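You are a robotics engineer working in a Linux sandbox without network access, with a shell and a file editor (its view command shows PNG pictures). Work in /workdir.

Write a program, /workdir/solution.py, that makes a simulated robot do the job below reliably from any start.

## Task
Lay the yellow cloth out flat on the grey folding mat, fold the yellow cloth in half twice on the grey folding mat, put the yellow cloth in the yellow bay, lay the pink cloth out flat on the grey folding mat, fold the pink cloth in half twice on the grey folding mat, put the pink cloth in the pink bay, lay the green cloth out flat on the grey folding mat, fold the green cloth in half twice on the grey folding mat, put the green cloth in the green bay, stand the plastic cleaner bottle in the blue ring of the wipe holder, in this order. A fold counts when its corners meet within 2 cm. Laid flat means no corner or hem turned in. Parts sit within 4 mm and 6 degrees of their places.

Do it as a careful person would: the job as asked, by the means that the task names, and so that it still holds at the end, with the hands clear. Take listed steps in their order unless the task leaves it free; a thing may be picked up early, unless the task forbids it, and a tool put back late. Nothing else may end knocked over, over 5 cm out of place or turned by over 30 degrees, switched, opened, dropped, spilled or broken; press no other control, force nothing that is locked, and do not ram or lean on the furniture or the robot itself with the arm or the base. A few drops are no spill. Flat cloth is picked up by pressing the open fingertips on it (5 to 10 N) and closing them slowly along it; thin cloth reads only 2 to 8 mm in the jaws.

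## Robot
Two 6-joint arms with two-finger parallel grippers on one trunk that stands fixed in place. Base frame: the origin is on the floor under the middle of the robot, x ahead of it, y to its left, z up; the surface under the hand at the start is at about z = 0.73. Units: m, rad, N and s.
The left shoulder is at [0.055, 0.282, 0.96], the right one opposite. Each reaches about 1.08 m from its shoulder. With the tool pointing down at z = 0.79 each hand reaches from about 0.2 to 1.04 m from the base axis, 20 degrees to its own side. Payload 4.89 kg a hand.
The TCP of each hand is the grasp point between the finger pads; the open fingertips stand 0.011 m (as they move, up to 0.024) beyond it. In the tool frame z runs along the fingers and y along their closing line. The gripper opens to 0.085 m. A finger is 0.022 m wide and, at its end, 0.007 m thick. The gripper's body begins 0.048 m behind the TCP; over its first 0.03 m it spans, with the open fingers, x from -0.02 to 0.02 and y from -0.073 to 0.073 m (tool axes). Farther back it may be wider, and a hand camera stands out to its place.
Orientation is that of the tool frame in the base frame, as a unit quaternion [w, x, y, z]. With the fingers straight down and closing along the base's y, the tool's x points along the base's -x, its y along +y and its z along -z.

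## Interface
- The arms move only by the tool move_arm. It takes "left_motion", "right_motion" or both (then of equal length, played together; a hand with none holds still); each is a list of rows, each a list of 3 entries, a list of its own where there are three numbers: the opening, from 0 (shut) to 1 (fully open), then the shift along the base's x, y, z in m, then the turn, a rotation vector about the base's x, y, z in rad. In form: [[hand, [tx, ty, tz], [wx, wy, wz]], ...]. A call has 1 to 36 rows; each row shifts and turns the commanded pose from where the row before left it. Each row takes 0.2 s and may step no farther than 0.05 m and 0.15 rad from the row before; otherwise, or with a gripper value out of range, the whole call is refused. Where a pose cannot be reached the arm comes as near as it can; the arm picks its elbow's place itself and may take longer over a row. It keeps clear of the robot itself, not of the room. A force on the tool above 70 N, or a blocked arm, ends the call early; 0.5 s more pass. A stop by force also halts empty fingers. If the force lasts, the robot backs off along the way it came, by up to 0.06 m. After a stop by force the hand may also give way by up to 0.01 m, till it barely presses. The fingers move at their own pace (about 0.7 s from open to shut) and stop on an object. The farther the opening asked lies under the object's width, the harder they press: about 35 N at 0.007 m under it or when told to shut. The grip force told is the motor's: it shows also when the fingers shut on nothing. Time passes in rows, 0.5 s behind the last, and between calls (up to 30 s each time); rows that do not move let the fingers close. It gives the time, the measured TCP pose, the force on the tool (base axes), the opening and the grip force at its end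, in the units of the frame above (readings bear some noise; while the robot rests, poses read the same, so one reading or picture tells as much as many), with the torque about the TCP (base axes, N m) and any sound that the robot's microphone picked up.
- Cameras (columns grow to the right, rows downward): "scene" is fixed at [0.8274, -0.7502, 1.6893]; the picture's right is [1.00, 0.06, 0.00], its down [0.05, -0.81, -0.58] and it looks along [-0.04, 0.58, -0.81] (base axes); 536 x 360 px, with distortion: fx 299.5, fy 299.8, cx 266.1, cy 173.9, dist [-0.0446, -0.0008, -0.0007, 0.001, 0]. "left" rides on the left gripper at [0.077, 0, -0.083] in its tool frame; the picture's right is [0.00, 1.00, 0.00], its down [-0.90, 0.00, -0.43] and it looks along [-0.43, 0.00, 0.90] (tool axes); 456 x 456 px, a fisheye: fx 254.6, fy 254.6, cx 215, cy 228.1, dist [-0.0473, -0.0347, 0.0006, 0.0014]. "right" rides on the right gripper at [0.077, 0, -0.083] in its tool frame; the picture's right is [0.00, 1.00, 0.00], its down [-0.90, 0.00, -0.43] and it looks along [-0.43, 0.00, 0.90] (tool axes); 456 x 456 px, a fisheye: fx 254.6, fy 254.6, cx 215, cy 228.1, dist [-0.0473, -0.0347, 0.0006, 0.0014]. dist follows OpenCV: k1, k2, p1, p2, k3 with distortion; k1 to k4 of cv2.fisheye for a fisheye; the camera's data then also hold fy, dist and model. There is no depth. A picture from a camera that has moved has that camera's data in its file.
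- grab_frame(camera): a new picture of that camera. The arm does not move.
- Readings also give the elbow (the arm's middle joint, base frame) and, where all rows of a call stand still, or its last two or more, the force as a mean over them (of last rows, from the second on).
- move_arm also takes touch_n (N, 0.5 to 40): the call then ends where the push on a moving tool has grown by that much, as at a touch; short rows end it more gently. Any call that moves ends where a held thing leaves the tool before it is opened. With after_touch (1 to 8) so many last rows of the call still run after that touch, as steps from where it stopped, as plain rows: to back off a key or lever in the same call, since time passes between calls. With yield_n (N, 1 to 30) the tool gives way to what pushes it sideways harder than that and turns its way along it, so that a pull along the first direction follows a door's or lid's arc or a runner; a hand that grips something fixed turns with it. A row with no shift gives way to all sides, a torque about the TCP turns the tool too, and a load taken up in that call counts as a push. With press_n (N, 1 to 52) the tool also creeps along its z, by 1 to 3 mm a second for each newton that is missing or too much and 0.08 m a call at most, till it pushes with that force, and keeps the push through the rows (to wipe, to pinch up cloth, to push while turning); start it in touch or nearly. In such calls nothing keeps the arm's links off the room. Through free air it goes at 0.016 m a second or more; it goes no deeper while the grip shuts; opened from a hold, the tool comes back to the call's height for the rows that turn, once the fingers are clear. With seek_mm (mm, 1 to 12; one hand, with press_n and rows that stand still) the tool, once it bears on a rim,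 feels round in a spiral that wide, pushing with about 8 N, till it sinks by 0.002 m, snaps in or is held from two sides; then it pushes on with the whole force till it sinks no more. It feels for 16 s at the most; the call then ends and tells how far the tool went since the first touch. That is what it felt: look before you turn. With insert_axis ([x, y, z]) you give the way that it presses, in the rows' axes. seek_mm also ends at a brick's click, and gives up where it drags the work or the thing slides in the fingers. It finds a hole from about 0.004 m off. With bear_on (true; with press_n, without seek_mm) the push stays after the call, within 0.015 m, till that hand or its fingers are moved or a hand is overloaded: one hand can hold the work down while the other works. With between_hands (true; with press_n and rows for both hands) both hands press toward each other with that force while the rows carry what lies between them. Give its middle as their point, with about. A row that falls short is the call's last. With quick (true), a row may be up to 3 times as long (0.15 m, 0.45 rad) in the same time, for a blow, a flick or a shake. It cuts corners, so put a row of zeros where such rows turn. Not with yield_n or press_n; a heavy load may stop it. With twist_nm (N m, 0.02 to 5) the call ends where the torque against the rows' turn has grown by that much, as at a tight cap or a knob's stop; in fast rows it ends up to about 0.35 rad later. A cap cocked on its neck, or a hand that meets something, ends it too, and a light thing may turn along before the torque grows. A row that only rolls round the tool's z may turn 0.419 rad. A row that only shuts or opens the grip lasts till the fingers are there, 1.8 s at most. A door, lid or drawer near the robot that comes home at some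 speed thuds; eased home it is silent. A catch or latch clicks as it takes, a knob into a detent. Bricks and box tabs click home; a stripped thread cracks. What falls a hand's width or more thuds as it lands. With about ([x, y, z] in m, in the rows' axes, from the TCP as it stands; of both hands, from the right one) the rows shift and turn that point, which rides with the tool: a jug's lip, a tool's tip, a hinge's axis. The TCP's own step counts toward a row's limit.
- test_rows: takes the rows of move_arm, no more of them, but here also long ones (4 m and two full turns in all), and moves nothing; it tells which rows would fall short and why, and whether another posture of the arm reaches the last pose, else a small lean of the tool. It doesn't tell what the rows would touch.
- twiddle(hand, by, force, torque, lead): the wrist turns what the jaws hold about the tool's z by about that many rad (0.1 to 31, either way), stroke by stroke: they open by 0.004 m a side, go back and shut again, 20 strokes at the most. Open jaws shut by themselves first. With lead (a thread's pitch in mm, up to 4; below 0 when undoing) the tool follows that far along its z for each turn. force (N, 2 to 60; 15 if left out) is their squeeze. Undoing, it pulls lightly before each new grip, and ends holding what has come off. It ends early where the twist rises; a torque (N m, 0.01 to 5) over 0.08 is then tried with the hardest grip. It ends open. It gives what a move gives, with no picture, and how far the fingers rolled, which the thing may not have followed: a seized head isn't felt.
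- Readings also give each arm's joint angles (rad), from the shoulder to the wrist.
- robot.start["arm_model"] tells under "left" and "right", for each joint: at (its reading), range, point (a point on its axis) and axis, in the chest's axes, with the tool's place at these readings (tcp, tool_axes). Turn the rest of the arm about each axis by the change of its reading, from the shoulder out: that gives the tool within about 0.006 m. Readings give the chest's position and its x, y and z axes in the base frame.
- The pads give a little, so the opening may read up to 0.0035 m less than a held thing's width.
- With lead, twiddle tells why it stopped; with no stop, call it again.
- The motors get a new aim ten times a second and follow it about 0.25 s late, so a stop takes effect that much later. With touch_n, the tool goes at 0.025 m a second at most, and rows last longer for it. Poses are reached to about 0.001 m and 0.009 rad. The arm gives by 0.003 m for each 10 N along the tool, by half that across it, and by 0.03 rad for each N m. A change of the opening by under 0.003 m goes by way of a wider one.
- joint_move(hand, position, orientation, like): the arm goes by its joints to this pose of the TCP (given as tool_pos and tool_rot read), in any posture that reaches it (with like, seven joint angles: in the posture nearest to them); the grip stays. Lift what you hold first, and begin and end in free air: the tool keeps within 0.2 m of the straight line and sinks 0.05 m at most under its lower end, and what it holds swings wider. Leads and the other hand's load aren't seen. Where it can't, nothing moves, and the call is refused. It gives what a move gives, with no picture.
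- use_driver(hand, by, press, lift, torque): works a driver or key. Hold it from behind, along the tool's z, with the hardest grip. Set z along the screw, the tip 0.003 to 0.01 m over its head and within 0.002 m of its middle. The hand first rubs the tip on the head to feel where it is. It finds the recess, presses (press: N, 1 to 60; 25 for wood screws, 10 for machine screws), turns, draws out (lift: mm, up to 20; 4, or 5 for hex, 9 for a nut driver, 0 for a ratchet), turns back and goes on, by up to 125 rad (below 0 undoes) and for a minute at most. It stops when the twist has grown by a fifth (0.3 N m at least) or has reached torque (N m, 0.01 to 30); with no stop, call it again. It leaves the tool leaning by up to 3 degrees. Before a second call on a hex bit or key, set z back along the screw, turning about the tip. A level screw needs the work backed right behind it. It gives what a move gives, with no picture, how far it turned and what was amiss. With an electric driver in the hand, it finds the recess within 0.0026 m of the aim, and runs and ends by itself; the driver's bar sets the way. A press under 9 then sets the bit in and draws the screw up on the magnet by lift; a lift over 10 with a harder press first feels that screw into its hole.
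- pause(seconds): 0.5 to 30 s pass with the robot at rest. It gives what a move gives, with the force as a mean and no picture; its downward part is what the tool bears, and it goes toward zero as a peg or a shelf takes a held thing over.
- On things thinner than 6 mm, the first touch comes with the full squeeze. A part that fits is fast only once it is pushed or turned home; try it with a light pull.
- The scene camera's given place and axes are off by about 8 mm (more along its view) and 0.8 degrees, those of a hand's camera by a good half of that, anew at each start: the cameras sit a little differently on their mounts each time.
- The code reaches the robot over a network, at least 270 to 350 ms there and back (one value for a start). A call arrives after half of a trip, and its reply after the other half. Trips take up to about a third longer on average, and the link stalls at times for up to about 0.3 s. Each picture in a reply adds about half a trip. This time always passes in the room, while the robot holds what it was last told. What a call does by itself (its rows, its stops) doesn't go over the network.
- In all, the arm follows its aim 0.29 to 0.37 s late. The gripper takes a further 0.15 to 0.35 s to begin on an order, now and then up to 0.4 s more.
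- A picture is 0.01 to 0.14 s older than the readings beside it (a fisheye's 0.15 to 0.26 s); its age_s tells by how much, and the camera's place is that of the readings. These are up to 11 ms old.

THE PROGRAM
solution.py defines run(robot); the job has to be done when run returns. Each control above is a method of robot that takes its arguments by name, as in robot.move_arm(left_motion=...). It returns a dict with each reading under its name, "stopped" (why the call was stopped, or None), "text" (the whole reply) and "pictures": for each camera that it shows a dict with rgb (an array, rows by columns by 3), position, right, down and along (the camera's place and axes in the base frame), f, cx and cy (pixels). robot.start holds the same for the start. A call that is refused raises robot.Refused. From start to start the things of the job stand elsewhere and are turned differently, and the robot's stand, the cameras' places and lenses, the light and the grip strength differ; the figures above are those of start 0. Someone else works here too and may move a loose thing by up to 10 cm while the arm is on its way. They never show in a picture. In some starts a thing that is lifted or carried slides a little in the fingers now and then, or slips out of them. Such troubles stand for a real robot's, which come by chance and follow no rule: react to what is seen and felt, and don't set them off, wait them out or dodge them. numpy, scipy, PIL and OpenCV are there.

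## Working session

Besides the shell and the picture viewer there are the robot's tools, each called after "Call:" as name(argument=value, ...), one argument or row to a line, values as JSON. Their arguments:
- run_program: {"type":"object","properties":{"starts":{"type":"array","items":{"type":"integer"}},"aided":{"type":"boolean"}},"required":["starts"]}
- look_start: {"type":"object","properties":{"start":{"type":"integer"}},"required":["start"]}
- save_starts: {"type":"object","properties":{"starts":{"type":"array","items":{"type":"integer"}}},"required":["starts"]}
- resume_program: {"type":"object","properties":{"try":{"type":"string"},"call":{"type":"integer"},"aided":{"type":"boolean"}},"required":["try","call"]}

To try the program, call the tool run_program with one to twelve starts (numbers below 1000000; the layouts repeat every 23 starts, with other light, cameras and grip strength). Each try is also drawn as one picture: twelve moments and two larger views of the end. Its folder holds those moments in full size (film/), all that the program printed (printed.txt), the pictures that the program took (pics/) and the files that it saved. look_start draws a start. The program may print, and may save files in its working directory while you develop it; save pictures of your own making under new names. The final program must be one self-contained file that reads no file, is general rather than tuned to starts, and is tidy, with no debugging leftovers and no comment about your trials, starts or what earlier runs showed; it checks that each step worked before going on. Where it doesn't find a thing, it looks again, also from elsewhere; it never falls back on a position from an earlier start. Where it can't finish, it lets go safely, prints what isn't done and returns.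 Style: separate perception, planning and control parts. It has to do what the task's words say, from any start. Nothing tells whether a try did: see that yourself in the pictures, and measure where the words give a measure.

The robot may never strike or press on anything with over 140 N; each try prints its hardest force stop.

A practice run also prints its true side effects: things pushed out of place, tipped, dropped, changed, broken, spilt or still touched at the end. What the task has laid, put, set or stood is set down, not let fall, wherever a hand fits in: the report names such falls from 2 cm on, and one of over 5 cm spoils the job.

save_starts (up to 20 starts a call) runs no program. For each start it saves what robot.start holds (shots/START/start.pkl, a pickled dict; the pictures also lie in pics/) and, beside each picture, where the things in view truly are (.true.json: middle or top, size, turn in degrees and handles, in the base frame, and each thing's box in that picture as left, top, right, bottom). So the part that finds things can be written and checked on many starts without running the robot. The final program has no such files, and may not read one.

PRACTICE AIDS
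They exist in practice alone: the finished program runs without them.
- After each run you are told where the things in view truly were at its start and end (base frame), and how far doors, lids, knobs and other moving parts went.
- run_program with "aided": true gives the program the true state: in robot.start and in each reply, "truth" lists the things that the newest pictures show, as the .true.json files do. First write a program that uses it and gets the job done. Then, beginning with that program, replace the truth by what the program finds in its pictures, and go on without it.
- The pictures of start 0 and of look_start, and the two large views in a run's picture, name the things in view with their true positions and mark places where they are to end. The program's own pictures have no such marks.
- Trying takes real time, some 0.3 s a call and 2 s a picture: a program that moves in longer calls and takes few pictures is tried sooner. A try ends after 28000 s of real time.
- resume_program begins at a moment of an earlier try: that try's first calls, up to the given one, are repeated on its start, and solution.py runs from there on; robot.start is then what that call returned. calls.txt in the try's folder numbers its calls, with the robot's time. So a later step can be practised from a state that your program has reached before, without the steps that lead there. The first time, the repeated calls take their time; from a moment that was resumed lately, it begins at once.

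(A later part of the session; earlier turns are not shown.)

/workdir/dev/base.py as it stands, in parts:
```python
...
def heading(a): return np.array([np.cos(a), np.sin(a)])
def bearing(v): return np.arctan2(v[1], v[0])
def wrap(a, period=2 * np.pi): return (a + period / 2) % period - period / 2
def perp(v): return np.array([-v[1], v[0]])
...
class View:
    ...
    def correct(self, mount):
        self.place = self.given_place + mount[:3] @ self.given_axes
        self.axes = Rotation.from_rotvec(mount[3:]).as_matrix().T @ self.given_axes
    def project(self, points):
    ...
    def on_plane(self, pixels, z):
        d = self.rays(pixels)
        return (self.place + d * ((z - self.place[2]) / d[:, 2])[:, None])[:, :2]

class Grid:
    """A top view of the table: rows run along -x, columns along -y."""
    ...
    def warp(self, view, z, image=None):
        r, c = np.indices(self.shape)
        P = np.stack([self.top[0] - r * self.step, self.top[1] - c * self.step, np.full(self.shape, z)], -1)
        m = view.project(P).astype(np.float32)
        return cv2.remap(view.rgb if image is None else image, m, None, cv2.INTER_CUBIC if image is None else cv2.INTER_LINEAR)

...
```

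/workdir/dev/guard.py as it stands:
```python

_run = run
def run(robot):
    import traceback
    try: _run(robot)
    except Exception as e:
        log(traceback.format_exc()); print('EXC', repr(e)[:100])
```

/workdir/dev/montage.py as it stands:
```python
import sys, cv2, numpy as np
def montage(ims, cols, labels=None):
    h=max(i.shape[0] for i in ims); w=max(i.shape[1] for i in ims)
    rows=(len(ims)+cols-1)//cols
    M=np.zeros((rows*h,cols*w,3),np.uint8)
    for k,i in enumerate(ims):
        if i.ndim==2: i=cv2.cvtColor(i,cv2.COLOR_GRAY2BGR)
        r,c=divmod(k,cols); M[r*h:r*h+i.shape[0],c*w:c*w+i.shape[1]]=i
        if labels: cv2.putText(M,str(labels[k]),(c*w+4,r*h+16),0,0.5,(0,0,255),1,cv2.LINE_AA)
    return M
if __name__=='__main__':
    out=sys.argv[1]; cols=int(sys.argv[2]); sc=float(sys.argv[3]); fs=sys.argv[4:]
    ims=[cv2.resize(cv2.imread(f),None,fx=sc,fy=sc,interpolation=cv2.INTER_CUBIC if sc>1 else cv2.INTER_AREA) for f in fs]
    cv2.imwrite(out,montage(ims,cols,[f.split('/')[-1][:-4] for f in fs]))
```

Call:
run_program(
  starts=[0,1,2,3,4,5,6,7,8,10,11,15],
  aided=true,
)

```text
start 0: the program ran to its end; ended at 91 s after 38 calls; force stops 1, the hardest at 90 N; side effects: none; picture: runs/006_start0/film.png
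truly, at the start (base frame, m): yellow cloth middle [0.764, 0.237, 0.749]; grey folding mat top [0.795, -0.055, 0.733], turned -90.0 degrees; yellow bay top [0.903, -0.335, 0.735], turned -90.0 degrees; pink cloth middle [0.939, 0.2, 0.747]; pink bay top [0.725, -0.335, 0.735], turned -90.0 degrees; green cloth middle [0.814, 0.395, 0.746]; green bay top [0.725, -0.513, 0.735], turned -90.0 degrees; plastic cleaner bottle middle [1.09, -0.19, 0.804], turned 61.0 degrees
truly, at the end (base frame, m): yellow cloth middle [0.764, 0.237, 0.749]; grey folding mat top [0.795, -0.055, 0.733], turned -90.0 degrees; yellow bay top [0.903, -0.335, 0.735], turned -90.0 degrees; pink cloth middle [0.939, 0.2, 0.747]; pink bay top [0.725, -0.335, 0.735], turned -90.0 degrees; green cloth middle [0.764, 0.033, 0.749]; green bay top [0.725, -0.513, 0.735], turned -90.0 degrees; plastic cleaner bottle middle [1.09, -0.19, 0.804], turned 61.0 degrees

start 1: the program ran to its end; ended at 102 s after 38 calls; force stops 0; side effects: none; picture: runs/006_start1/film.png
truly, at the start (base frame, m): yellow cloth middle [0.72, 0.205, 0.744]; grey folding mat top [0.795, -0.055, 0.733], turned -90.0 degrees; yellow bay top [0.903, -0.335, 0.735], turned -90.0 degrees; pink cloth middle [0.978, 0.183, 0.748]; pink bay top [0.725, -0.335, 0.735], turned -90.0 degrees; green cloth middle [0.814, 0.395, 0.746]; green bay top [0.725, -0.513, 0.735], turned -90.0 degrees; plastic cleaner bottle middle [1.058, -0.077, 0.804], turned 41.0 degrees; sample cup middle [0.88, 0.65, 1.13], turned 180.0 degrees
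truly, at the end (base frame, m): yellow cloth middle [0.72, 0.205, 0.743]; grey folding mat top [0.795, -0.055, 0.733], turned -90.0 degrees; yellow bay top [0.903, -0.335, 0.735], turned -90.0 degrees; pink cloth middle [0.771, -0.136, 0.747]; pink bay top [0.725, -0.335, 0.735], turned -90.0 degrees; green cloth middle [0.814, 0.395, 0.746]; green bay top [0.725, -0.513, 0.735], turned -90.0 degrees; plastic cleaner bottle middle [1.058, -0.077, 0.804], turned 41.0 degrees

start 2: the program ran to its end; ended at 96 s after 38 calls; force stops 0; side effects: none; picture: runs/006_start2/film.png
truly, at the start (base frame, m): yellow cloth middle [0.764, 0.237, 0.749]; grey folding mat top [0.795, -0.055, 0.733], turned -90.0 degrees; yellow bay top [0.903, -0.335, 0.735], turned -90.0 degrees; pink cloth middle [0.978, 0.19, 0.747]; pink bay top [0.725, -0.335, 0.735], turned -90.0 degrees; green cloth middle [0.814, 0.395, 0.746]; green bay top [0.725, -0.513, 0.735], turned -90.0 degrees; plastic cleaner bottle middle [1.098, -0.3, 0.804], turned -100.0 degrees
truly, at the end (base frame, m): yellow cloth middle [0.812, -0.185, 0.744]; grey folding mat top [0.795, -0.055, 0.733], turned -90.0 degrees; yellow bay top [0.903, -0.335, 0.735], turned -90.0 degrees; pink cloth middle [0.978, 0.19, 0.747]; pink bay top [0.725, -0.335, 0.735], turned -90.0 degrees; green cloth middle [0.814, 0.395, 0.746]; green bay top [0.725, -0.513, 0.735], turned -90.0 degrees; plastic cleaner bottle middle [1.098, -0.3, 0.804], turned -100.0 degrees

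start 3: the program ran to its end; ended at 85 s after 38 calls; force stops 1, the hardest at 107 N; side effects: none; picture: runs/006_start3/film.png
truly, at the start (base frame, m): yellow cloth middle [0.735, 0.182, 0.748]; grey folding mat top [0.795, -0.055, 0.733], turned -90.0 degrees; yellow bay top [0.903, -0.335, 0.735], turned -90.0 degrees; pink cloth middle [0.95, 0.228, 0.757]; pink bay top [0.725, -0.335, 0.735], turned -90.0 degrees; green cloth middle [0.814, 0.395, 0.746]; green bay top [0.725, -0.513, 0.735], turned -90.0 degrees; plastic cleaner bottle middle [1.048, -0.154, 0.804], turned -173.0 degrees
truly, at the end (base frame, m): yellow cloth middle [0.735, 0.182, 0.748]; grey folding mat top [0.795, -0.055, 0.733], turned -90.0 degrees; yellow bay top [0.903, -0.335, 0.735], turned -90.0 degrees; pink cloth middle [0.769, 0.025, 0.748]; pink bay top [0.725, -0.335, 0.735], turned -90.0 degrees; green cloth middle [0.814, 0.395, 0.746]; green bay top [0.725, -0.513, 0.735], turned -90.0 degrees; plastic cleaner bottle middle [1.048, -0.154, 0.804], turned -173.0 degrees

start 4: the program ran to its end; ended at 106 s after 38 calls; force stops 0; side effects: none; picture: runs/006_start4/film.png
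truly, at the start (base frame, m): yellow cloth middle [0.764, 0.237, 0.749]; grey folding mat top [0.795, -0.055, 0.733], turned -90.0 degrees; yellow bay top [0.903, -0.335, 0.735], turned -90.0 degrees; pink cloth middle [0.953, 0.199, 0.751]; pink bay top [0.725, -0.335, 0.735], turned -90.0 degrees; green cloth middle [0.814, 0.395, 0.746]; green bay top [0.725, -0.513, 0.735], turned -90.0 degrees; plastic cleaner bottle middle [1.073, -0.264, 0.804], turned 43.0 degrees
truly, at the end (base frame, m): yellow cloth middle [0.764, 0.233, 0.746]; grey folding mat top [0.795, -0.055, 0.733], turned -90.0 degrees; yellow bay top [0.903, -0.335, 0.735], turned -90.0 degrees; pink cloth middle [0.83, -0.036, 0.737]; pink bay top [0.725, -0.335, 0.735], turned -90.0 degrees; green cloth middle [0.814, 0.395, 0.746]; green bay top [0.725, -0.513, 0.735], turned -90.0 degrees; plastic cleaner bottle middle [1.073, -0.264, 0.804], turned 43.0 degrees

start 5: the program ran to its end; ended at 110 s after 38 calls; force stops 0; side effects: none; picture: runs/006_start5/film.png
truly, at the start (base frame, m): yellow cloth middle [0.763, 0.237, 0.749]; grey folding mat top [0.795, -0.055, 0.733], turned -90.0 degrees; yellow bay top [0.903, -0.335, 0.735], turned -90.0 degrees; pink cloth middle [0.93, 0.23, 0.752]; pink bay top [0.725, -0.335, 0.735], turned -90.0 degrees; green cloth middle [0.813, 0.396, 0.746]; green bay top [0.725, -0.513, 0.735], turned -90.0 degrees; plastic cleaner bottle middle [1.033, -0.081, 0.804], turned -171.0 degrees; sample cup middle [0.88, 0.65, 1.13], turned -180.0 degrees; sample cup middle [0.97, 0.64, 1.13], turned -180.0 degrees
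truly, at the end (base frame, m): yellow cloth middle [0.852, -0.029, 0.739]; grey folding mat top [0.795, -0.055, 0.733], turned -90.0 degrees; yellow bay top [0.903, -0.335, 0.735], turned -90.0 degrees; pink cloth middle [0.93, 0.23, 0.752]; pink bay top [0.725, -0.335, 0.735], turned -90.0 degrees; green cloth middle [0.813, 0.396, 0.746]; green bay top [0.725, -0.513, 0.735], turned -90.0 degrees; plastic cleaner bottle middle [1.033, -0.081, 0.804], turned -171.0 degrees

start 6: the program ran to its end; ended at 133 s after 38 calls; force stops 0; side effects: none; picture: runs/006_start6/film.png
truly, at the start (base frame, m): yellow cloth middle [0.764, 0.237, 0.749]; grey folding mat top [0.795, -0.055, 0.733], turned -90.0 degrees; yellow bay top [0.903, -0.335, 0.735], turned -90.0 degrees; pink cloth middle [0.958, 0.182, 0.748]; pink bay top [0.725, -0.335, 0.735], turned -90.0 degrees; green cloth middle [0.814, 0.395, 0.746]; green bay top [0.725, -0.513, 0.735], turned -90.0 degrees; plastic cleaner bottle middle [1.066, -0.302, 0.804], turned -122.0 degrees
truly, at the end (base frame, m): yellow cloth middle [0.764, 0.237, 0.749]; grey folding mat top [0.795, -0.055, 0.733], turned -90.0 degrees; yellow bay top [0.903, -0.335, 0.735], turned -90.0 degrees; pink cloth middle [0.771, -0.141, 0.746]; pink bay top [0.725, -0.335, 0.735], turned -90.0 degrees; green cloth middle [0.814, 0.395, 0.746]; green bay top [0.725, -0.513, 0.735], turned -90.0 degrees; plastic cleaner bottle middle [1.066, -0.302, 0.804], turned -122.0 degrees

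start 7: the program ran to its end; ended at 102 s after 38 calls; force stops 0; side effects: none; picture: runs/006_start7/film.png
truly, at the start (base frame, m): yellow cloth middle [0.764, 0.237, 0.749]; grey folding mat top [0.795, -0.055, 0.733], turned -90.0 degrees; yellow bay top [0.903, -0.335, 0.735], turned -90.0 degrees; pink cloth middle [0.997, 0.22, 0.746]; pink bay top [0.725, -0.335, 0.735], turned -90.0 degrees; green cloth middle [0.814, 0.395, 0.746]; green bay top [0.725, -0.513, 0.735], turned -90.0 degrees; plastic cleaner bottle middle [1.047, -0.223, 0.804], turned -159.0 degrees
truly, at the end (base frame, m): yellow cloth middle [0.862, -0.068, 0.747]; grey folding mat top [0.795, -0.055, 0.733], turned -90.0 degrees; yellow bay top [0.903, -0.335, 0.735], turned -90.0 degrees; pink cloth middle [0.997, 0.22, 0.746]; pink bay top [0.725, -0.335, 0.735], turned -90.0 degrees; green cloth middle [0.814, 0.395, 0.746]; green bay top [0.725, -0.513, 0.735], turned -90.0 degrees; plastic cleaner bottle middle [1.047, -0.223, 0.804], turned -159.0 degrees

start 8: the program ran to its end; ended at 97 s after 38 calls; force stops 0; side effects: none; picture: runs/006_start8/film.png
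truly, at the start (base frame, m): yellow cloth middle [0.764, 0.237, 0.749]; grey folding mat top [0.795, -0.055, 0.733], turned -90.0 degrees; yellow bay top [0.903, -0.335, 0.735], turned -90.0 degrees; pink cloth middle [0.963, 0.195, 0.75]; pink bay top [0.725, -0.335, 0.735], turned -90.0 degrees; green cloth middle [0.814, 0.395, 0.746]; green bay top [0.725, -0.513, 0.735], turned -90.0 degrees; plastic cleaner bottle middle [1.075, -0.225, 0.804], turned 47.0 degrees; sample cup middle [0.88, 0.65, 1.13], turned 180.0 degrees
truly, at the end (base frame, m): yellow cloth middle [0.765, 0.234, 0.746]; grey folding mat top [0.795, -0.055, 0.733], turned -90.0 degrees; yellow bay top [0.903, -0.335, 0.735], turned -90.0 degrees; pink cloth middle [0.963, 0.195, 0.75]; pink bay top [0.725, -0.335, 0.735], turned -90.0 degrees; green cloth middle [0.859, 0.006, 0.743]; green bay top [0.725, -0.513, 0.735], turned -90.0 degrees; plastic cleaner bottle middle [1.075, -0.225, 0.804], turned 47.0 degrees

start 10: the program ran to its end; ended at 117 s after 38 calls; force stops 0; side effects: none; picture: runs/006_start10/film.png
truly, at the start (base frame, m): yellow cloth middle [0.764, 0.237, 0.749]; grey folding mat top [0.795, -0.055, 0.733], turned -90.0 degrees; yellow bay top [0.903, -0.335, 0.735], turned -90.0 degrees; pink cloth middle [0.945, 0.173, 0.745]; pink bay top [0.725, -0.335, 0.735], turned -90.0 degrees; green cloth middle [0.814, 0.395, 0.746]; green bay top [0.725, -0.513, 0.735], turned -90.0 degrees; plastic cleaner bottle middle [1.031, -0.02, 0.804], turned 36.0 degrees
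truly, at the end (base frame, m): yellow cloth middle [0.764, 0.236, 0.748]; grey folding mat top [0.795, -0.055, 0.733], turned -90.0 degrees; yellow bay top [0.903, -0.335, 0.735], turned -90.0 degrees; pink cloth middle [0.794, -0.181, 0.743]; pink bay top [0.725, -0.335, 0.735], turned -90.0 degrees; green cloth middle [0.814, 0.395, 0.746]; green bay top [0.725, -0.513, 0.735], turned -90.0 degrees; plastic cleaner bottle middle [1.031, -0.02, 0.804], turned 36.0 degrees

start 11: the program ran to its end; ended at 93 s after 38 calls; force stops 1, the hardest at 191 N; side effects: pressed on the robot itself with the arm or base; picture: runs/006_start11/film.png
truly, at the start (base frame, m): yellow cloth middle [0.764, 0.237, 0.749]; grey folding mat top [0.795, -0.055, 0.733], turned -90.0 degrees; yellow bay top [0.903, -0.335, 0.735], turned -90.0 degrees; pink cloth middle [0.969, 0.185, 0.751]; pink bay top [0.725, -0.335, 0.735], turned -90.0 degrees; green cloth middle [0.814, 0.395, 0.746]; green bay top [0.725, -0.513, 0.735], turned -90.0 degrees; plastic cleaner bottle middle [1.068, -0.187, 0.804], turned -11.0 degrees
truly, at the end (base frame, m): yellow cloth middle [0.764, 0.237, 0.749]; grey folding mat top [0.795, -0.055, 0.733], turned -90.0 degrees; yellow bay top [0.903, -0.335, 0.735], turned -90.0 degrees; pink cloth middle [0.969, 0.185, 0.751]; pink bay top [0.725, -0.335, 0.735], turned -90.0 degrees; green cloth middle [0.771, 0.038, 0.748]; green bay top [0.725, -0.513, 0.735], turned -90.0 degrees; plastic cleaner bottle middle [1.068, -0.187, 0.804], turned -11.0 degrees

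start 15: the program ran to its end; ended at 111 s after 38 calls; force stops 0; side effects: none; picture: runs/006_start15/film.png
truly, at the start (base frame, m): yellow cloth middle [0.726, 0.2, 0.743]; grey folding mat top [0.795, -0.055, 0.733], turned -90.0 degrees; yellow bay top [0.903, -0.335, 0.735], turned -90.0 degrees; pink cloth middle [0.964, 0.201, 0.75]; pink bay top [0.725, -0.335, 0.735], turned -90.0 degrees; green cloth middle [0.814, 0.395, 0.746]; green bay top [0.725, -0.513, 0.735], turned -90.0 degrees; plastic cleaner bottle middle [1.064, -0.291, 0.804], turned 104.0 degrees; sample cup middle [0.88, 0.65, 1.13], turned 180.0 degrees
truly, at the end (base frame, m): yellow cloth middle [0.728, 0.195, 0.741]; grey folding mat top [0.795, -0.055, 0.733], turned -90.0 degrees; yellow bay top [0.903, -0.335, 0.735], turned -90.0 degrees; pink cloth middle [0.828, -0.047, 0.74]; pink bay top [0.725, -0.335, 0.735], turned -90.0 degrees; green cloth middle [0.814, 0.395, 0.746]; green bay top [0.725, -0.513, 0.735], turned -90.0 degrees; plastic cleaner bottle middle [1.064, -0.291, 0.804], turned 104.0 degrees
```

```bash
cd /workdir; for d in runs/006*; do echo $d $(head -1 $d/log.txt) $(grep '^t ' $d/log.txt | tail -1 | cut -c1-18) $(grep '^D' $d/log.txt); done
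```

```text
runs/006_start0 green t 89.1 real 273 ro D 0.1126 D 0.2379
runs/006_start1 pink t 100.2 real 458 r D 0.2854 D 0.225
runs/006_start10 pink t 115.4 real 537 r D 0.2194 D 0.2725
runs/006_start11 green t 91.4 real 245 ro D 0.0865 D 0.1302
runs/006_start15 pink t 110.0 real 484 r D 0.2712 D 0.198
runs/006_start2 yellow t 94.3 real 380 ro D 0.2568 D 0.281
runs/006_start3 pink t 83.3 real 219 ro D 0.0827 D 0.2008
runs/006_start4 pink t 104.5 real 442 r D 0.2413 D 0.2669
runs/006_start5 yellow t 108.7 real 430 r D 0.2075 D 0.2732
runs/006_start6 pink t 130.7 real 556 r D 0.1738 D 0.2247
runs/006_start7 yellow t 100.6 real 529 r D 0.226 D 0.199
runs/006_start8 green t 95.4 real 450 ro D 0.2382 D 0.1792
```

```bash
cd /workdir; cat > dev/show.py <<'E'
import sys,glob,pickle,re
sys.path.insert(0,'/workdir/dev')
from base import *
from montage import montage
def orthos(d,pat,G,z=0.735):
    out=[]
    for f in sorted(glob.glob(d+'/f*'+pat+'*.pkl')):
        if 'cal' in f or 'scene' in f: continue
        v=View(pickle.load(open(f,'rb'))['pic']); out.append((G.warp(v,z)[...,::-1],f))
    return out
if __name__=='__main__':
    run=sys.argv[1]; pat=sys.argv[2]; step=float(sys.argv[3]); cols=int(sys.argv[4]); ks=sys.argv[5:]
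    G=Grid([0.795,-0.045],np.array([0.18,0.21]),step)
    ims=[];lab=[]
    for k in ks:
        for im,f in orthos(f'runs/{run}_start{k}',pat,G): ims.append(im); lab.append(k+' '+f.split('/')[-1][:-4])
    cv2.imwrite('view/m.png',montage(ims,cols,lab))
E
python3 dev/show.py 006 left 0.0018 8 0 1 2 3 4 5 6 7 8 10 11 15
```

```text
(no output)
```

View /workdir/view/m.png

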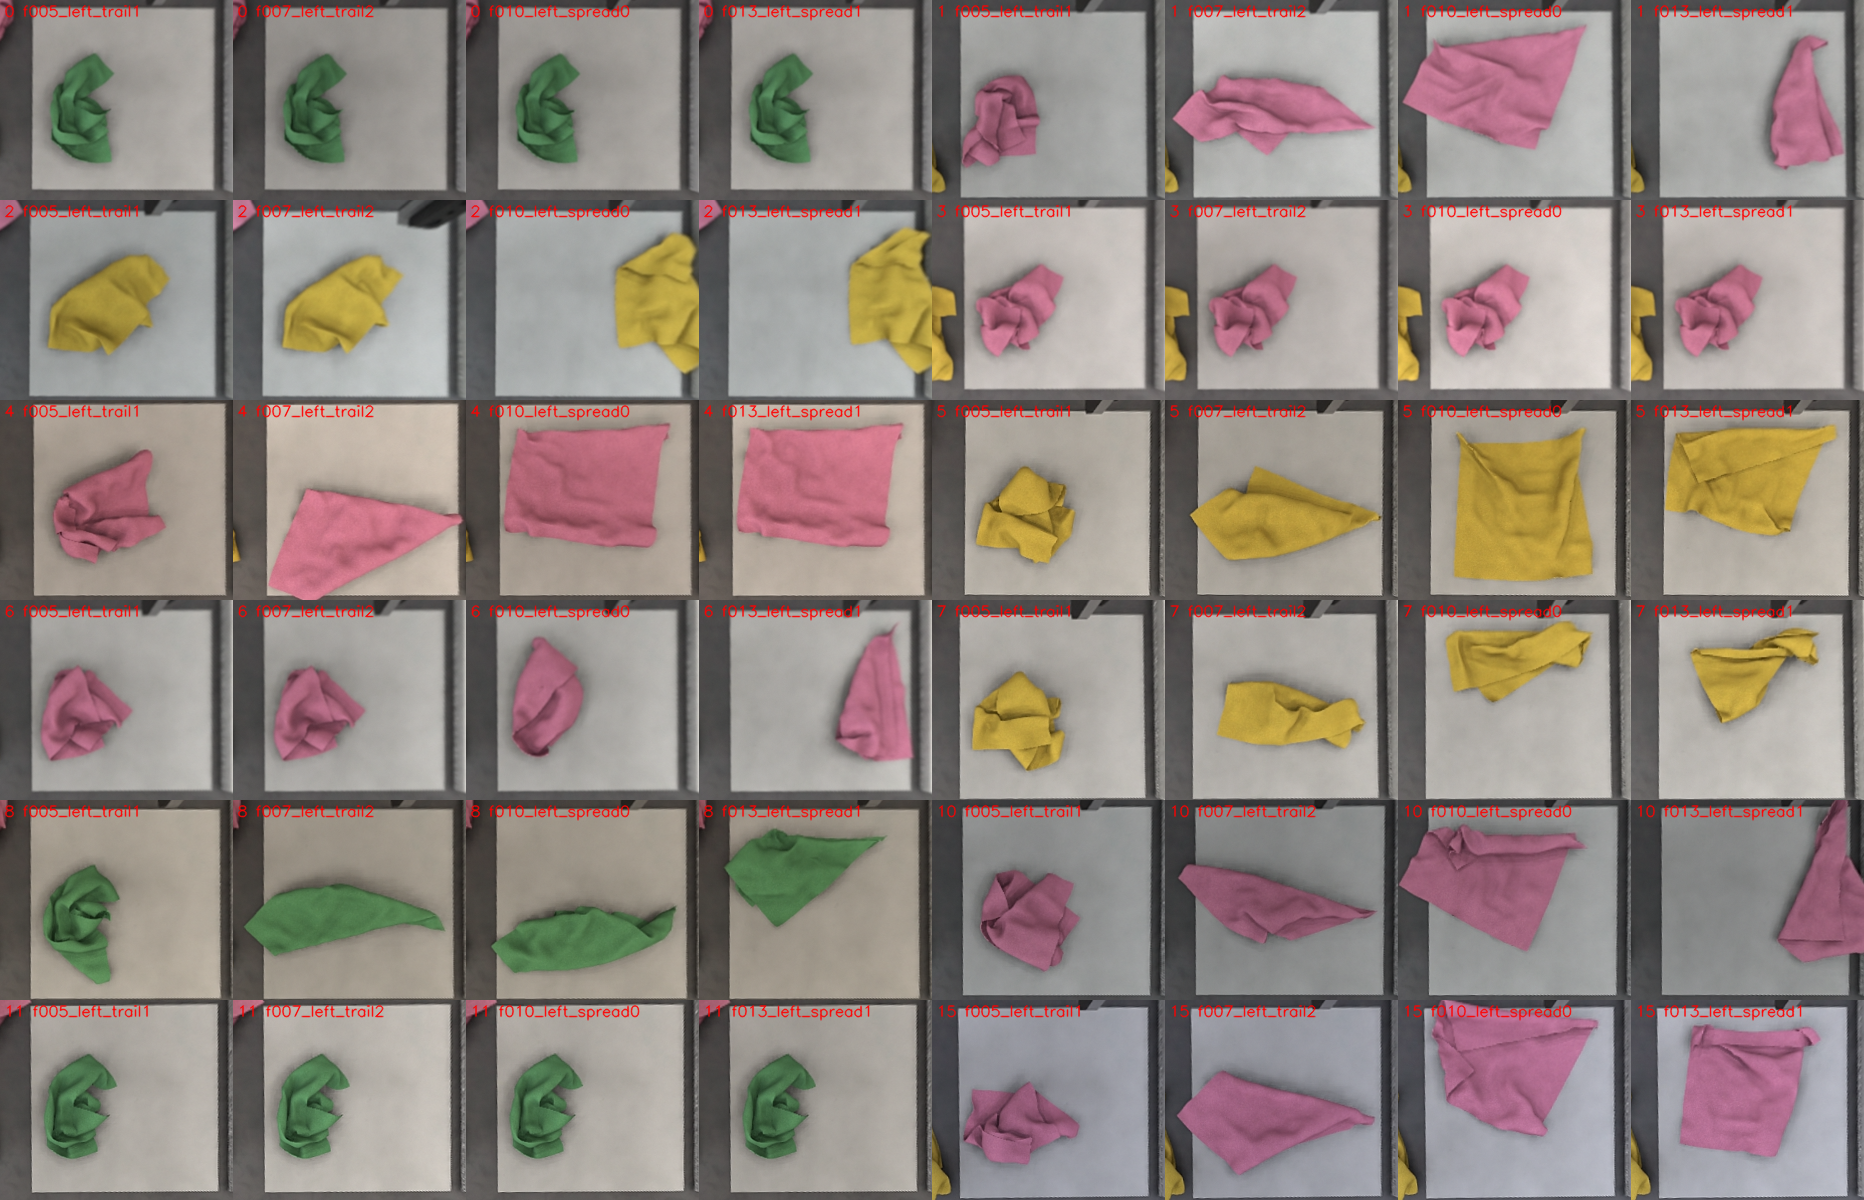

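```bash
cd /workdir; sed -n 1,200p runs/006_start5/log.txt | cut -c1-190 | sed -n 14,75p; echo; grep -A8 'look 6' runs/006_start0/log.txt | cut -c1-200; python3 - <<'E'
import sys; sys.path.insert(0,'dev')
from show import *
G=Grid([0.795,-0.055],np.array([0.17,0.17]),0.0006)
ims=[]
for k,p in ((5,'left_spread0'),(5,'right_spread0'),(4,'left_spread0'),(0,'left_trail1'),(0,'right_trail1'),(1,'left_trail1')):
    ims+=[i for i,f in orthos(f'runs/006_start{k}',p,G)]
cv2.imwrite('view/m.png',montage(ims,3))
E
```

```text
     right [0.8148, -0.1655, 0.9798] err [-0.0002, -0.0005, -0.0002] F [-0.1, -0.4, 0.4] gap 0.085 0.2
t 15.7 real 69 rows 1 {} []
     left [0.7633, 0.2365, 0.7652] err [0.0003, -0.0005, 0.0012] F [-0.3, -0.8, 2.0] gap 0.0034 5.9
t 19.8 real 95 rows 11 {} []
     left [0.7443, 0.0959, 0.9988] err [-0.0007, 0.0009, -0.0012] F [-0.1, 0.0, -0.1] gap 0.0028 4.0
     right [0.6952, -0.4551, 0.9792] err [0.0002, -0.0001, -0.0008] F [0.0, 0.1, -0.8] gap 0.085 0.0
t 24.9 real 126 rows 20 {} []
     left [0.7641, 0.0639, 0.7678] err [-0.0009, -0.0011, 0.0028] F [-0.2, -1.4, 4.6] gap 0.0037 7.2
t 29.9 real 140 rows 10 {} []
     left [0.7946, 0.0549, 0.9794] err [-0.0004, -0.0001, -0.0006] F [-0.3, 0.7, 0.5] gap 0.0845 0.1
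     right [0.8133, -0.1655, 0.9765] err [-0.0017, -0.0005, -0.0035] F [-0.1, 0.2, -0.3] gap 0.085 0.1
look 5 left trail1
look 6 right trail1
t 36.7 real 157 rows 12 {} []
     right [0.7677, -0.0682, 0.7594] err [0.0007, -0.0, -0.0003] F [0.5, -0.6, -0.4] gap 0.0339 0.1
t 44.3 real 196 rows 5 {'press_n': 6} []
     right [0.7683, -0.0684, 0.7587] err [0.0013, -0.0002, -0.001] F [-2.0, -0.8, 6.5] gap 0.0028 10.5
t 47.0 real 211 rows 8 {} []
     left [0.6924, 0.3962, 0.9793] err [-0.0026, 0.0012, -0.0007] F [0.7, 0.8, -0.3] gap 0.0845 0.1
     right [0.7682, -0.0672, 0.9552] err [-0.0001, 0.0012, -0.0015] F [0.6, 0.8, 0.2] gap 0.0028 10.2
t 52.2 real 238 rows 21 {} []
     right [0.7672, -0.1841, 0.7646] err [0.0022, 0.0009, -0.0004] F [-0.1, 0.0, -0.3] gap 0.0028 10.1
t 57.1 real 250 rows 12 {} []
     left [0.796, 0.0567, 0.9775] err [0.001, 0.0017, -0.0025] F [0.6, 0.0, 0.5] gap 0.0854 0.0
     right [0.8154, -0.1655, 0.9785] err [0.0004, -0.0005, -0.0015] F [0.3, 0.5, 0.2] gap 0.0852 0.0
look 7 left trail2
look 8 right trail2
{'right': (array([ 0.77058331, -0.19183215]), array([-0.04810466, -0.9988423 ])), 'left': (array([ 0.84045816, -0.00367344]), array([0.90886508, 0.41709024]))}
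t 63.3 real 262 rows 14 {} []
     left [0.839, -0.0041, 0.7608] err [-0.0015, -0.0004, 0.0011] F [0.3, -0.5, 0.2] gap 0.0344 0.0
     right [0.771, -0.1926, 0.7598] err [0.0004, -0.0008, 0.0001] F [-0.4, -0.7, 0.0] gap 0.0342 0.1
t 67.1 real 277 rows 5 {'press_n': 6} []
     left [0.8395, -0.0035, 0.7585] err [-0.001, 0.0002, -0.0012] F [0.3, 1.6, 5.7] gap 0.0025 26.6
     right [0.7721, -0.1925, 0.7571] err [0.0015, -0.0007, -0.0026] F [3.1, -0.4, 5.4] gap 0.0022 19.9
t 70.0 real 290 rows 8 {} []
     left [0.7, 0.0449, 1.0307] err [0.0, -0.0005, -0.0023] F [0.2, -0.5, -0.2] gap 0.0025 26.5
     right [0.6992, -0.1554, 1.0315] err [-0.0008, -0.0, -0.0015] F [0.1, 0.5, 0.2] gap 0.0022 19.6
t 71.5 real 295 rows 1 {'touch_n': 2.5} ["stopped in row 1 (left hand): the force on the tool changed by as much as was asked; the commanded pose now lies on the row's line, as far along as 
     left [0.6999, 0.049, 1.0307] err [-0.0001, -0.0364, -0.0023] F [0.3, -0.2, 0.9] gap 0.0025 27.3
     right [0.6993, -0.1585, 1.0307] err [-0.0007, 0.0369, -0.0023] F [0.4, 0.5, 0.6] gap 0.0015 18.8
D 0.2075
look 9 scene held
t 75.4 real 312 rows 12 {} []
     left [0.8956, 0.0469, 0.7646] err [0.0006, -0.0019, 0.0016] F [0.6, -0.1, 0.7] gap 0.0025 26.6
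     right [0.8948, -0.1602, 0.7649] err [-0.0002, -0.0014, 0.0019] F [-0.7, 0.7, -0.5] gap 0.0015 19.1
t 80.0 real 320 rows 16 {} []
     left [0.794, 0.056, 0.9811] err [-0.001, 0.001, 0.0011] F [0.4, 0.0, 0.6] gap 0.0851 0.1
     right [0.8129, -0.1651, 0.9803] err [-0.0021, -0.0001, 0.0003] F [-0.7, -0.4, 0.1] gap 0.085 0.0
look 10 left spread0
look 11 right spread0
{'right': (array([ 0.9080611 , -0.14758805]), array([ 0.80868122, -0.58824714])), 'left': (array([ 0.67217283, -0.0779546 ]), array([-0.99685174, -0.07928815]))}
t 85.2 real 331 rows 9 {} []
     left [0.6695, -0.0785, 0.7594] err [-0.0027, -0.0005, -0.0003] F [-0.9, -0.9, 0.3] gap 0.0341 0.1
     right [0.9064, -0.1487, 0.7605] err [-0.0017, -0.0011, 0.0008] F [-0.1, -0.9, -0.4] gap 0.0335 0.1
t 94.5 real 373 rows 5 {'press_n': 6} []
     left [0.6702, -0.0787, 0.7587] err [-0.002, -0.0007, -0.001] F [0.2, 0.7, 6.3] gap 0.0024 19.1
     right [0.9065, -0.1489, 0.7571] err [-0.0016, -0.0013, -0.0026] F [-1.5, -0.8, 6.2] gap 0.002 16.6
t 97.9 real 393 rows 12 {} []
     left [0.6996, 0.0673, 1.0324] err [-0.0004, -0.0007, -0.0006] F [0.1, 0.1, 0.1] gap 0.0024 19.4
     right [0.7012, -0.1761, 1.0324] err [0.0012, 0.0019, -0.0006] F [-0.5, 0.3, -0.3] gap 0.002 16.1
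t 99.8 real 401 rows 1 {'touch_n': 2.5} ["stopped in row 1 (left hand): the force on the tool changed by as much as was asked; the commanded pose now lies on the row's line, as far along as 
     left [0.6999, 0.0823, 1.0316] err [-0.0001, -0.0257, -0.0014] F [0.4, -2.6, 0.3] gap 0.0024 19.1

look 6 right trail1
t 30.9 real 177 rows 14 {} ['right hand out of reach, approached as far as the arm can: row 9 (row 9: the arm would meet the other arm; short by 0.003 m and 0.017 rad)']
     right [0.8342, -0.0452, 0.8493] err [-0.0041, -0.0293, 0.0896] F [0.5, 0.3, 0.1] gap 0.034 0.0
t 33.6 real 180 rows 5 {'press_n': 6} []
     right [0.8341, -0.0452, 0.8409] err [-0.0001, 0.0, -0.0084] F [0.7, -0.6, 0.4] gap 0.0001 28.1
t 36.2 real 184 rows 8 {} []
     left [0.6924, 0.3985, 0.9808] err [-0.0026, 0.0035, 0.0008] F [0.7, -0.1, -0.3] gap 0.0853 0.1
     right [0.8348, -0.0455, 1.0374] err [0.0007, -0.0003, -0.0034] F [-0.6, 0.5, -0.4] gap 0.0001 28.5
t 41.5 real 192 rows 22 {} []
```

View /workdir/view/m.png

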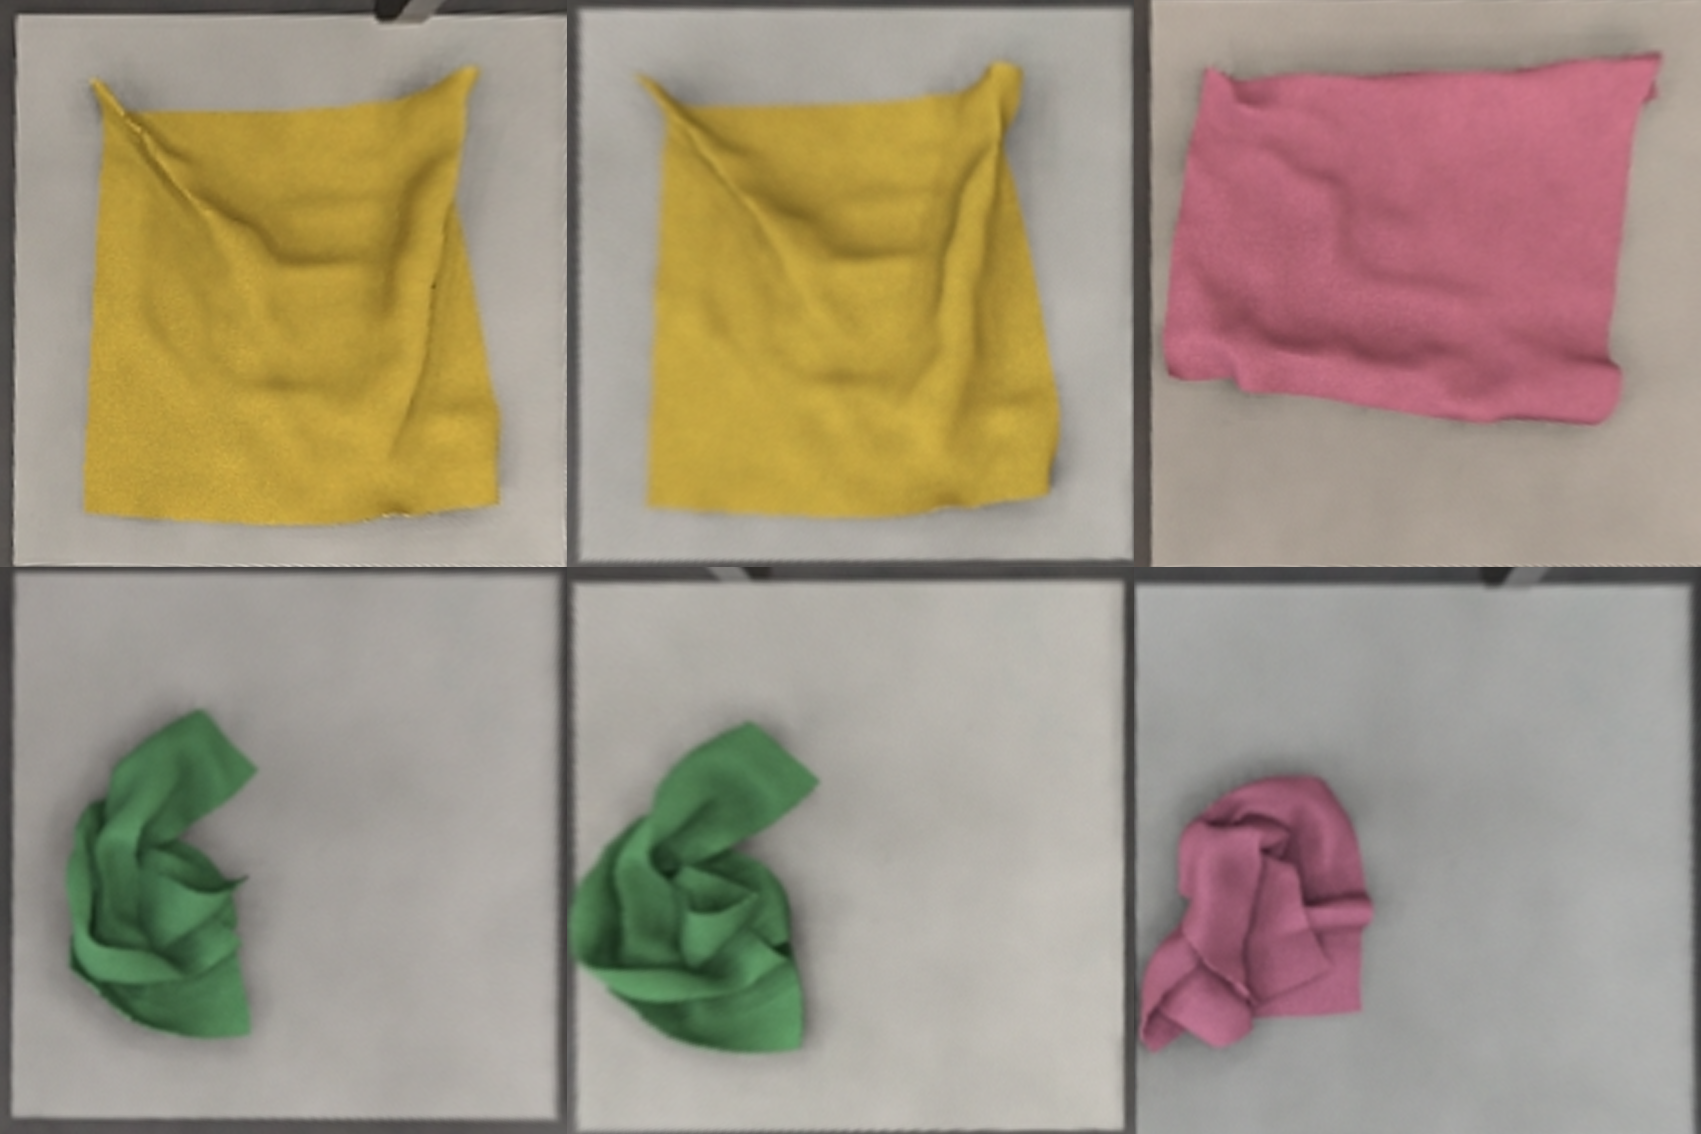

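```bash
cd /workdir
cat > dev/cal.py <<'E'

class Square:
    """A square lying on the table."""
    def __init__(self, centre, yaw, side, z):
        self.centre, self.yaw, self.side, self.z = np.array(centre, float), wrap(yaw, np.pi / 2), side, z
    def point(self, ahead, left=0.0):
        return self.centre + ahead * heading(self.yaw) + left * perp(heading(self.yaw))
    def normals(self):
        return np.array([heading(self.yaw + k * np.pi / 2) for k in range(4)])

def find_mat(view, z):
    grid = Grid([0.85, 0.0], np.array([0.35, 0.6]), 0.003)
    top = cv2.GaussianBlur(grid.warp(view, z), (0, 0), 0.8).astype(np.float32)
    grey = top.mean(2); plain = np.ptp(top, axis=2) < 0.22 * grey
    best = None
    for level in np.arange(70, 220, 15):
        mask = cv2.morphologyEx((plain & (grey > level)).astype(np.uint8), cv2.MORPH_OPEN, np.ones((9, 9)))
        for c in cv2.findContours(mask, cv2.RETR_EXTERNAL, cv2.CHAIN_APPROX_SIMPLE)[0]:
            box = grid.xy(cv2.boxPoints(cv2.minAreaRect(c)))
            a, b = np.linalg.norm(box[1] - box[0]), np.linalg.norm(box[2] - box[1])
            if 0.26 < min(a, b) and max(a, b) < 0.45:
                score = cv2.contourArea(c) * grid.step ** 2 / max(a, b) ** 2
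                if score > 0.85 and (best is None or score > best[0]):
                    best = score, Square(box.mean(0), bearing(box[1] - box[0]), (a + b) / 2, z)
    return best and best[1]

def sample(image, pixels):
    return cv2.remap(image, np.asarray(pixels, np.float32), None, cv2.INTER_LINEAR)

def mat_edge_pixels(view, mat, span):
    """Pixels where the bright mat meets the dark table, and the number of the side that each lies on."""
    grey = view.rgb.astype(np.float32).mean(2); chroma = np.ptp(view.rgb, axis=2).astype(np.float32)
    across = np.arange(-span, span, 0.0005); pixels, sides = [], []
    for k, n in enumerate(mat.normals()):
        base = mat.centre + n * mat.side / 2 + np.outer(np.linspace(-0.46, 0.46, 30) * mat.side, perp(n))
        xy = base[:, None] + across[:, None] * n
        px = view.project(np.dstack([xy, np.full(xy.shape[:2], mat.z)]))
        g, c = sample(grey, px), sample(chroma, px)
        drop = -cv2.Sobel(cv2.GaussianBlur(g, (13, 1), 2.0), cv2.CV_32F, 1, 0, ksize=1)
        for i, j in enumerate(drop.argmax(1)):
            if not 9 <= j < len(across) - 9: continue
            inner, outer = g[i, j - 9], g[i, j + 9]
            if outer < 0.25 * inner or outer > 0.75 * inner or c[i, j - 9:j + 9].max() > 0.22 * inner: continue
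            lo, mid, hi = drop[i, j - 1:j + 2]
            t = 0.5 * (lo - hi) / min(lo - 2 * mid + hi, -1e-6)
            pixels.append(px[i, j] + t * (px[i, j + 1] - px[i, j])); sides.append(k)
    return np.array(pixels).reshape(-1, 2), np.array(sides, int)

def calibrate(views, mat, z_doubt=0.01):
    """Fits the mat and each camera's mounting error to the mat's edges in views: [(camera, View)]."""
    names = sorted({c for c, _ in views})
    x0 = np.r_[mat.centre, mat.yaw, mat.side, mat.z, np.zeros(6 * len(names))]
    doubt = np.r_[1, 1, 1, 1, z_doubt, np.concatenate([[0.01] * 3 + [0.015] * 3 if c == 'scene' else [0.004] * 3 + [0.007] * 3 for c in names])]
    def unpack(x):
        mounts = {c: x[5 + 6 * i:11 + 6 * i] for i, c in enumerate(names)}
        for c, v in views: v.correct(mounts[c])
        return Square(x[:2], x[2], x[3], x[4]), mounts
    def misfit(x, edges):
        m, _ = unpack(x); out = [(x - x0) / doubt]
        for (_, v), (px, k) in zip(views, edges):
            if len(k): out.append((((v.on_plane(px, m.z) - m.centre) * m.normals()[k]).sum(1) - m.side / 2) / 0.001)
        return np.concatenate(out)
    x = x0
    for span in (0.024, 0.009):
        m, _ = unpack(x)
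        edges = [mat_edge_pixels(v, m, span) for _, v in views]
        fit = least_squares(misfit, x, args=(edges,), loss="cauchy", f_scale=span * 100, x_scale=0.003, max_nfev=25); x = fit.x
    log('cal', [len(k) for _, k in edges], np.median(np.abs(fit.fun[len(x):])))
    return unpack(x)
E
cat > dev/t_cal.py <<'E'
import sys,glob,os
os.chdir('/tmp')
exec(open('/workdir/dev/base.py').read()+open('/workdir/dev/cal.py').read())
log=print
for k in (0,1,2,3,4,5,6,7,8,10,11,15):
    fs=sorted(glob.glob(f'/workdir/runs/006_start{k}/f00[1-4]*.pkl'))
    V=[(os.path.basename(f).split('_')[1],View(pickle.load(open(f,'rb'))['pic'])) for f in fs]
    t=time.time()
    ms=[find_mat(v,0.73) for c,v in V]
    m=[m for m in ms if m][0]
    m,mo=calibrate(V,m)
    print(k,[x is not None for x in ms],m.centre.round(4),round(m.yaw,4),round(m.side,4),round(m.z,4),{c:(v*1000).round(1).tolist() for c,v in mo.items()},round(time.time()-t,2))
E
python3 dev/t_cal.py
```

```text
cal [117, 115, 108, 107] 0.12029343879163545
0 [True, True, True, True] [ 0.7954 -0.0544] 0.0064 0.33 0.7324 {'left': [0.9, -3.7, -1.8, 1.4, 4.9, -9.2], 'right': [-1.8, 5.1, 4.5, 5.5, 3.0, -3.8]} 1.86
cal [112, 116, 107, 109] 0.11602485270076346
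1 [True, True, True, True] [ 0.7942 -0.0561] -0.0064 0.3304 0.7364 {'left': [-1.6, 3.3, 6.1, -5.1, -8.9, 6.5], 'right': [2.2, -0.5, -0.2, -0.5, -11.0, -0.2]} 0.51
cal [113, 117, 108, 109] 0.15526034364465868
2 [True, True, True, True] [ 0.7946 -0.0531] 0.0037 0.3282 0.7317 {'left': [-2.8, 0.3, 10.1, -4.6, 8.8, -6.6], 'right': [-0.5, -7.0, -1.7, 0.9, -5.6, -5.9]} 0.57
cal [117, 117, 109, 107] 0.10404845967151855
3 [True, True, True, True] [ 0.7963 -0.055 ] 0.0069 0.3304 0.7287 {'left': [1.5, -2.5, 1.1, 6.0, -0.1, -4.8], 'right': [1.9, 4.5, -9.1, 1.2, -7.7, -11.4]} 0.65
cal [114, 115, 108, 108] 0.13850668515957842
4 [True, True, True, True] [ 0.796  -0.0543] 0.004 0.329 0.7366 {'left': [6.4, -3.6, 12.6, -2.0, 2.9, -1.1], 'right': [2.8, 0.9, -0.6, -1.3, 7.2, -8.2]} 0.48
cal [115, 116, 106, 108] 0.1355620468294627
5 [True, True, True, True] [ 0.7956 -0.0545] 0.0035 0.3297 0.7371 {'left': [2.0, 4.1, 1.5, -0.0, 8.7, -5.0], 'right': [3.7, 0.1, 0.4, -2.6, 0.7, -1.3]} 0.66
cal [116, 116, 108, 108] 0.1106642014674919
6 [True, True, True, True] [ 0.796  -0.0543] 0.0052 0.3293 0.7327 {'left': [1.1, 1.5, -1.5, 2.3, -2.0, -2.0], 'right': [1.6, -1.3, 3.2, -0.9, -4.0, -17.3]} 0.41
cal [112, 114, 107, 109] 0.11349703910647213
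7 [True, True, True, True] [ 0.7934 -0.0555] -0.0055 0.3288 0.7416 {'left': [-4.0, 6.3, 1.1, -11.3, -7.2, 6.7], 'right': [4.4, 1.5, 1.3, 1.1, -0.7, 1.3]} 0.51
cal [111, 115, 106, 109] 0.12016827998725943
8 [True, True, True, True] [ 0.7961 -0.0555] 0.0041 0.3307 0.7376 {'left': [1.1, 3.5, 10.4, -3.0, 0.2, -3.1], 'right': [2.8, 0.7, 0.8, 2.8, 6.8, -0.9]} 0.5
cal [114, 114, 106, 109] 0.1146459372037556
10 [True, True, True, True] [ 0.7949 -0.0566] -0.0068 0.331 0.7357 {'left': [-1.3, 5.0, 7.4, 11.4, 1.9, 10.4], 'right': [2.0, -1.0, -0.4, -4.3, -3.8, 0.3]} 0.51
cal [116, 116, 108, 108] 0.1253048107732746
11 [True, True, True, True] [ 0.7941 -0.0547] -0.0025 0.3281 0.737 {'left': [-0.2, -0.9, 4.2, 5.3, -0.2, 10.4], 'right': [4.9, 0.1, -1.7, -2.0, -0.1, 1.6]} 0.46
cal [114, 114, 107, 108] 0.1295750242784055
15 [True, True, True, True] [ 0.7943 -0.0559] -0.0079 0.3297 0.7349 {'left': [-3.0, 4.3, 14.0, 7.3, -11.0, 13.6], 'right': [4.1, 1.7, 1.6, -0.8, -4.7, 6.2]} 0.53
```

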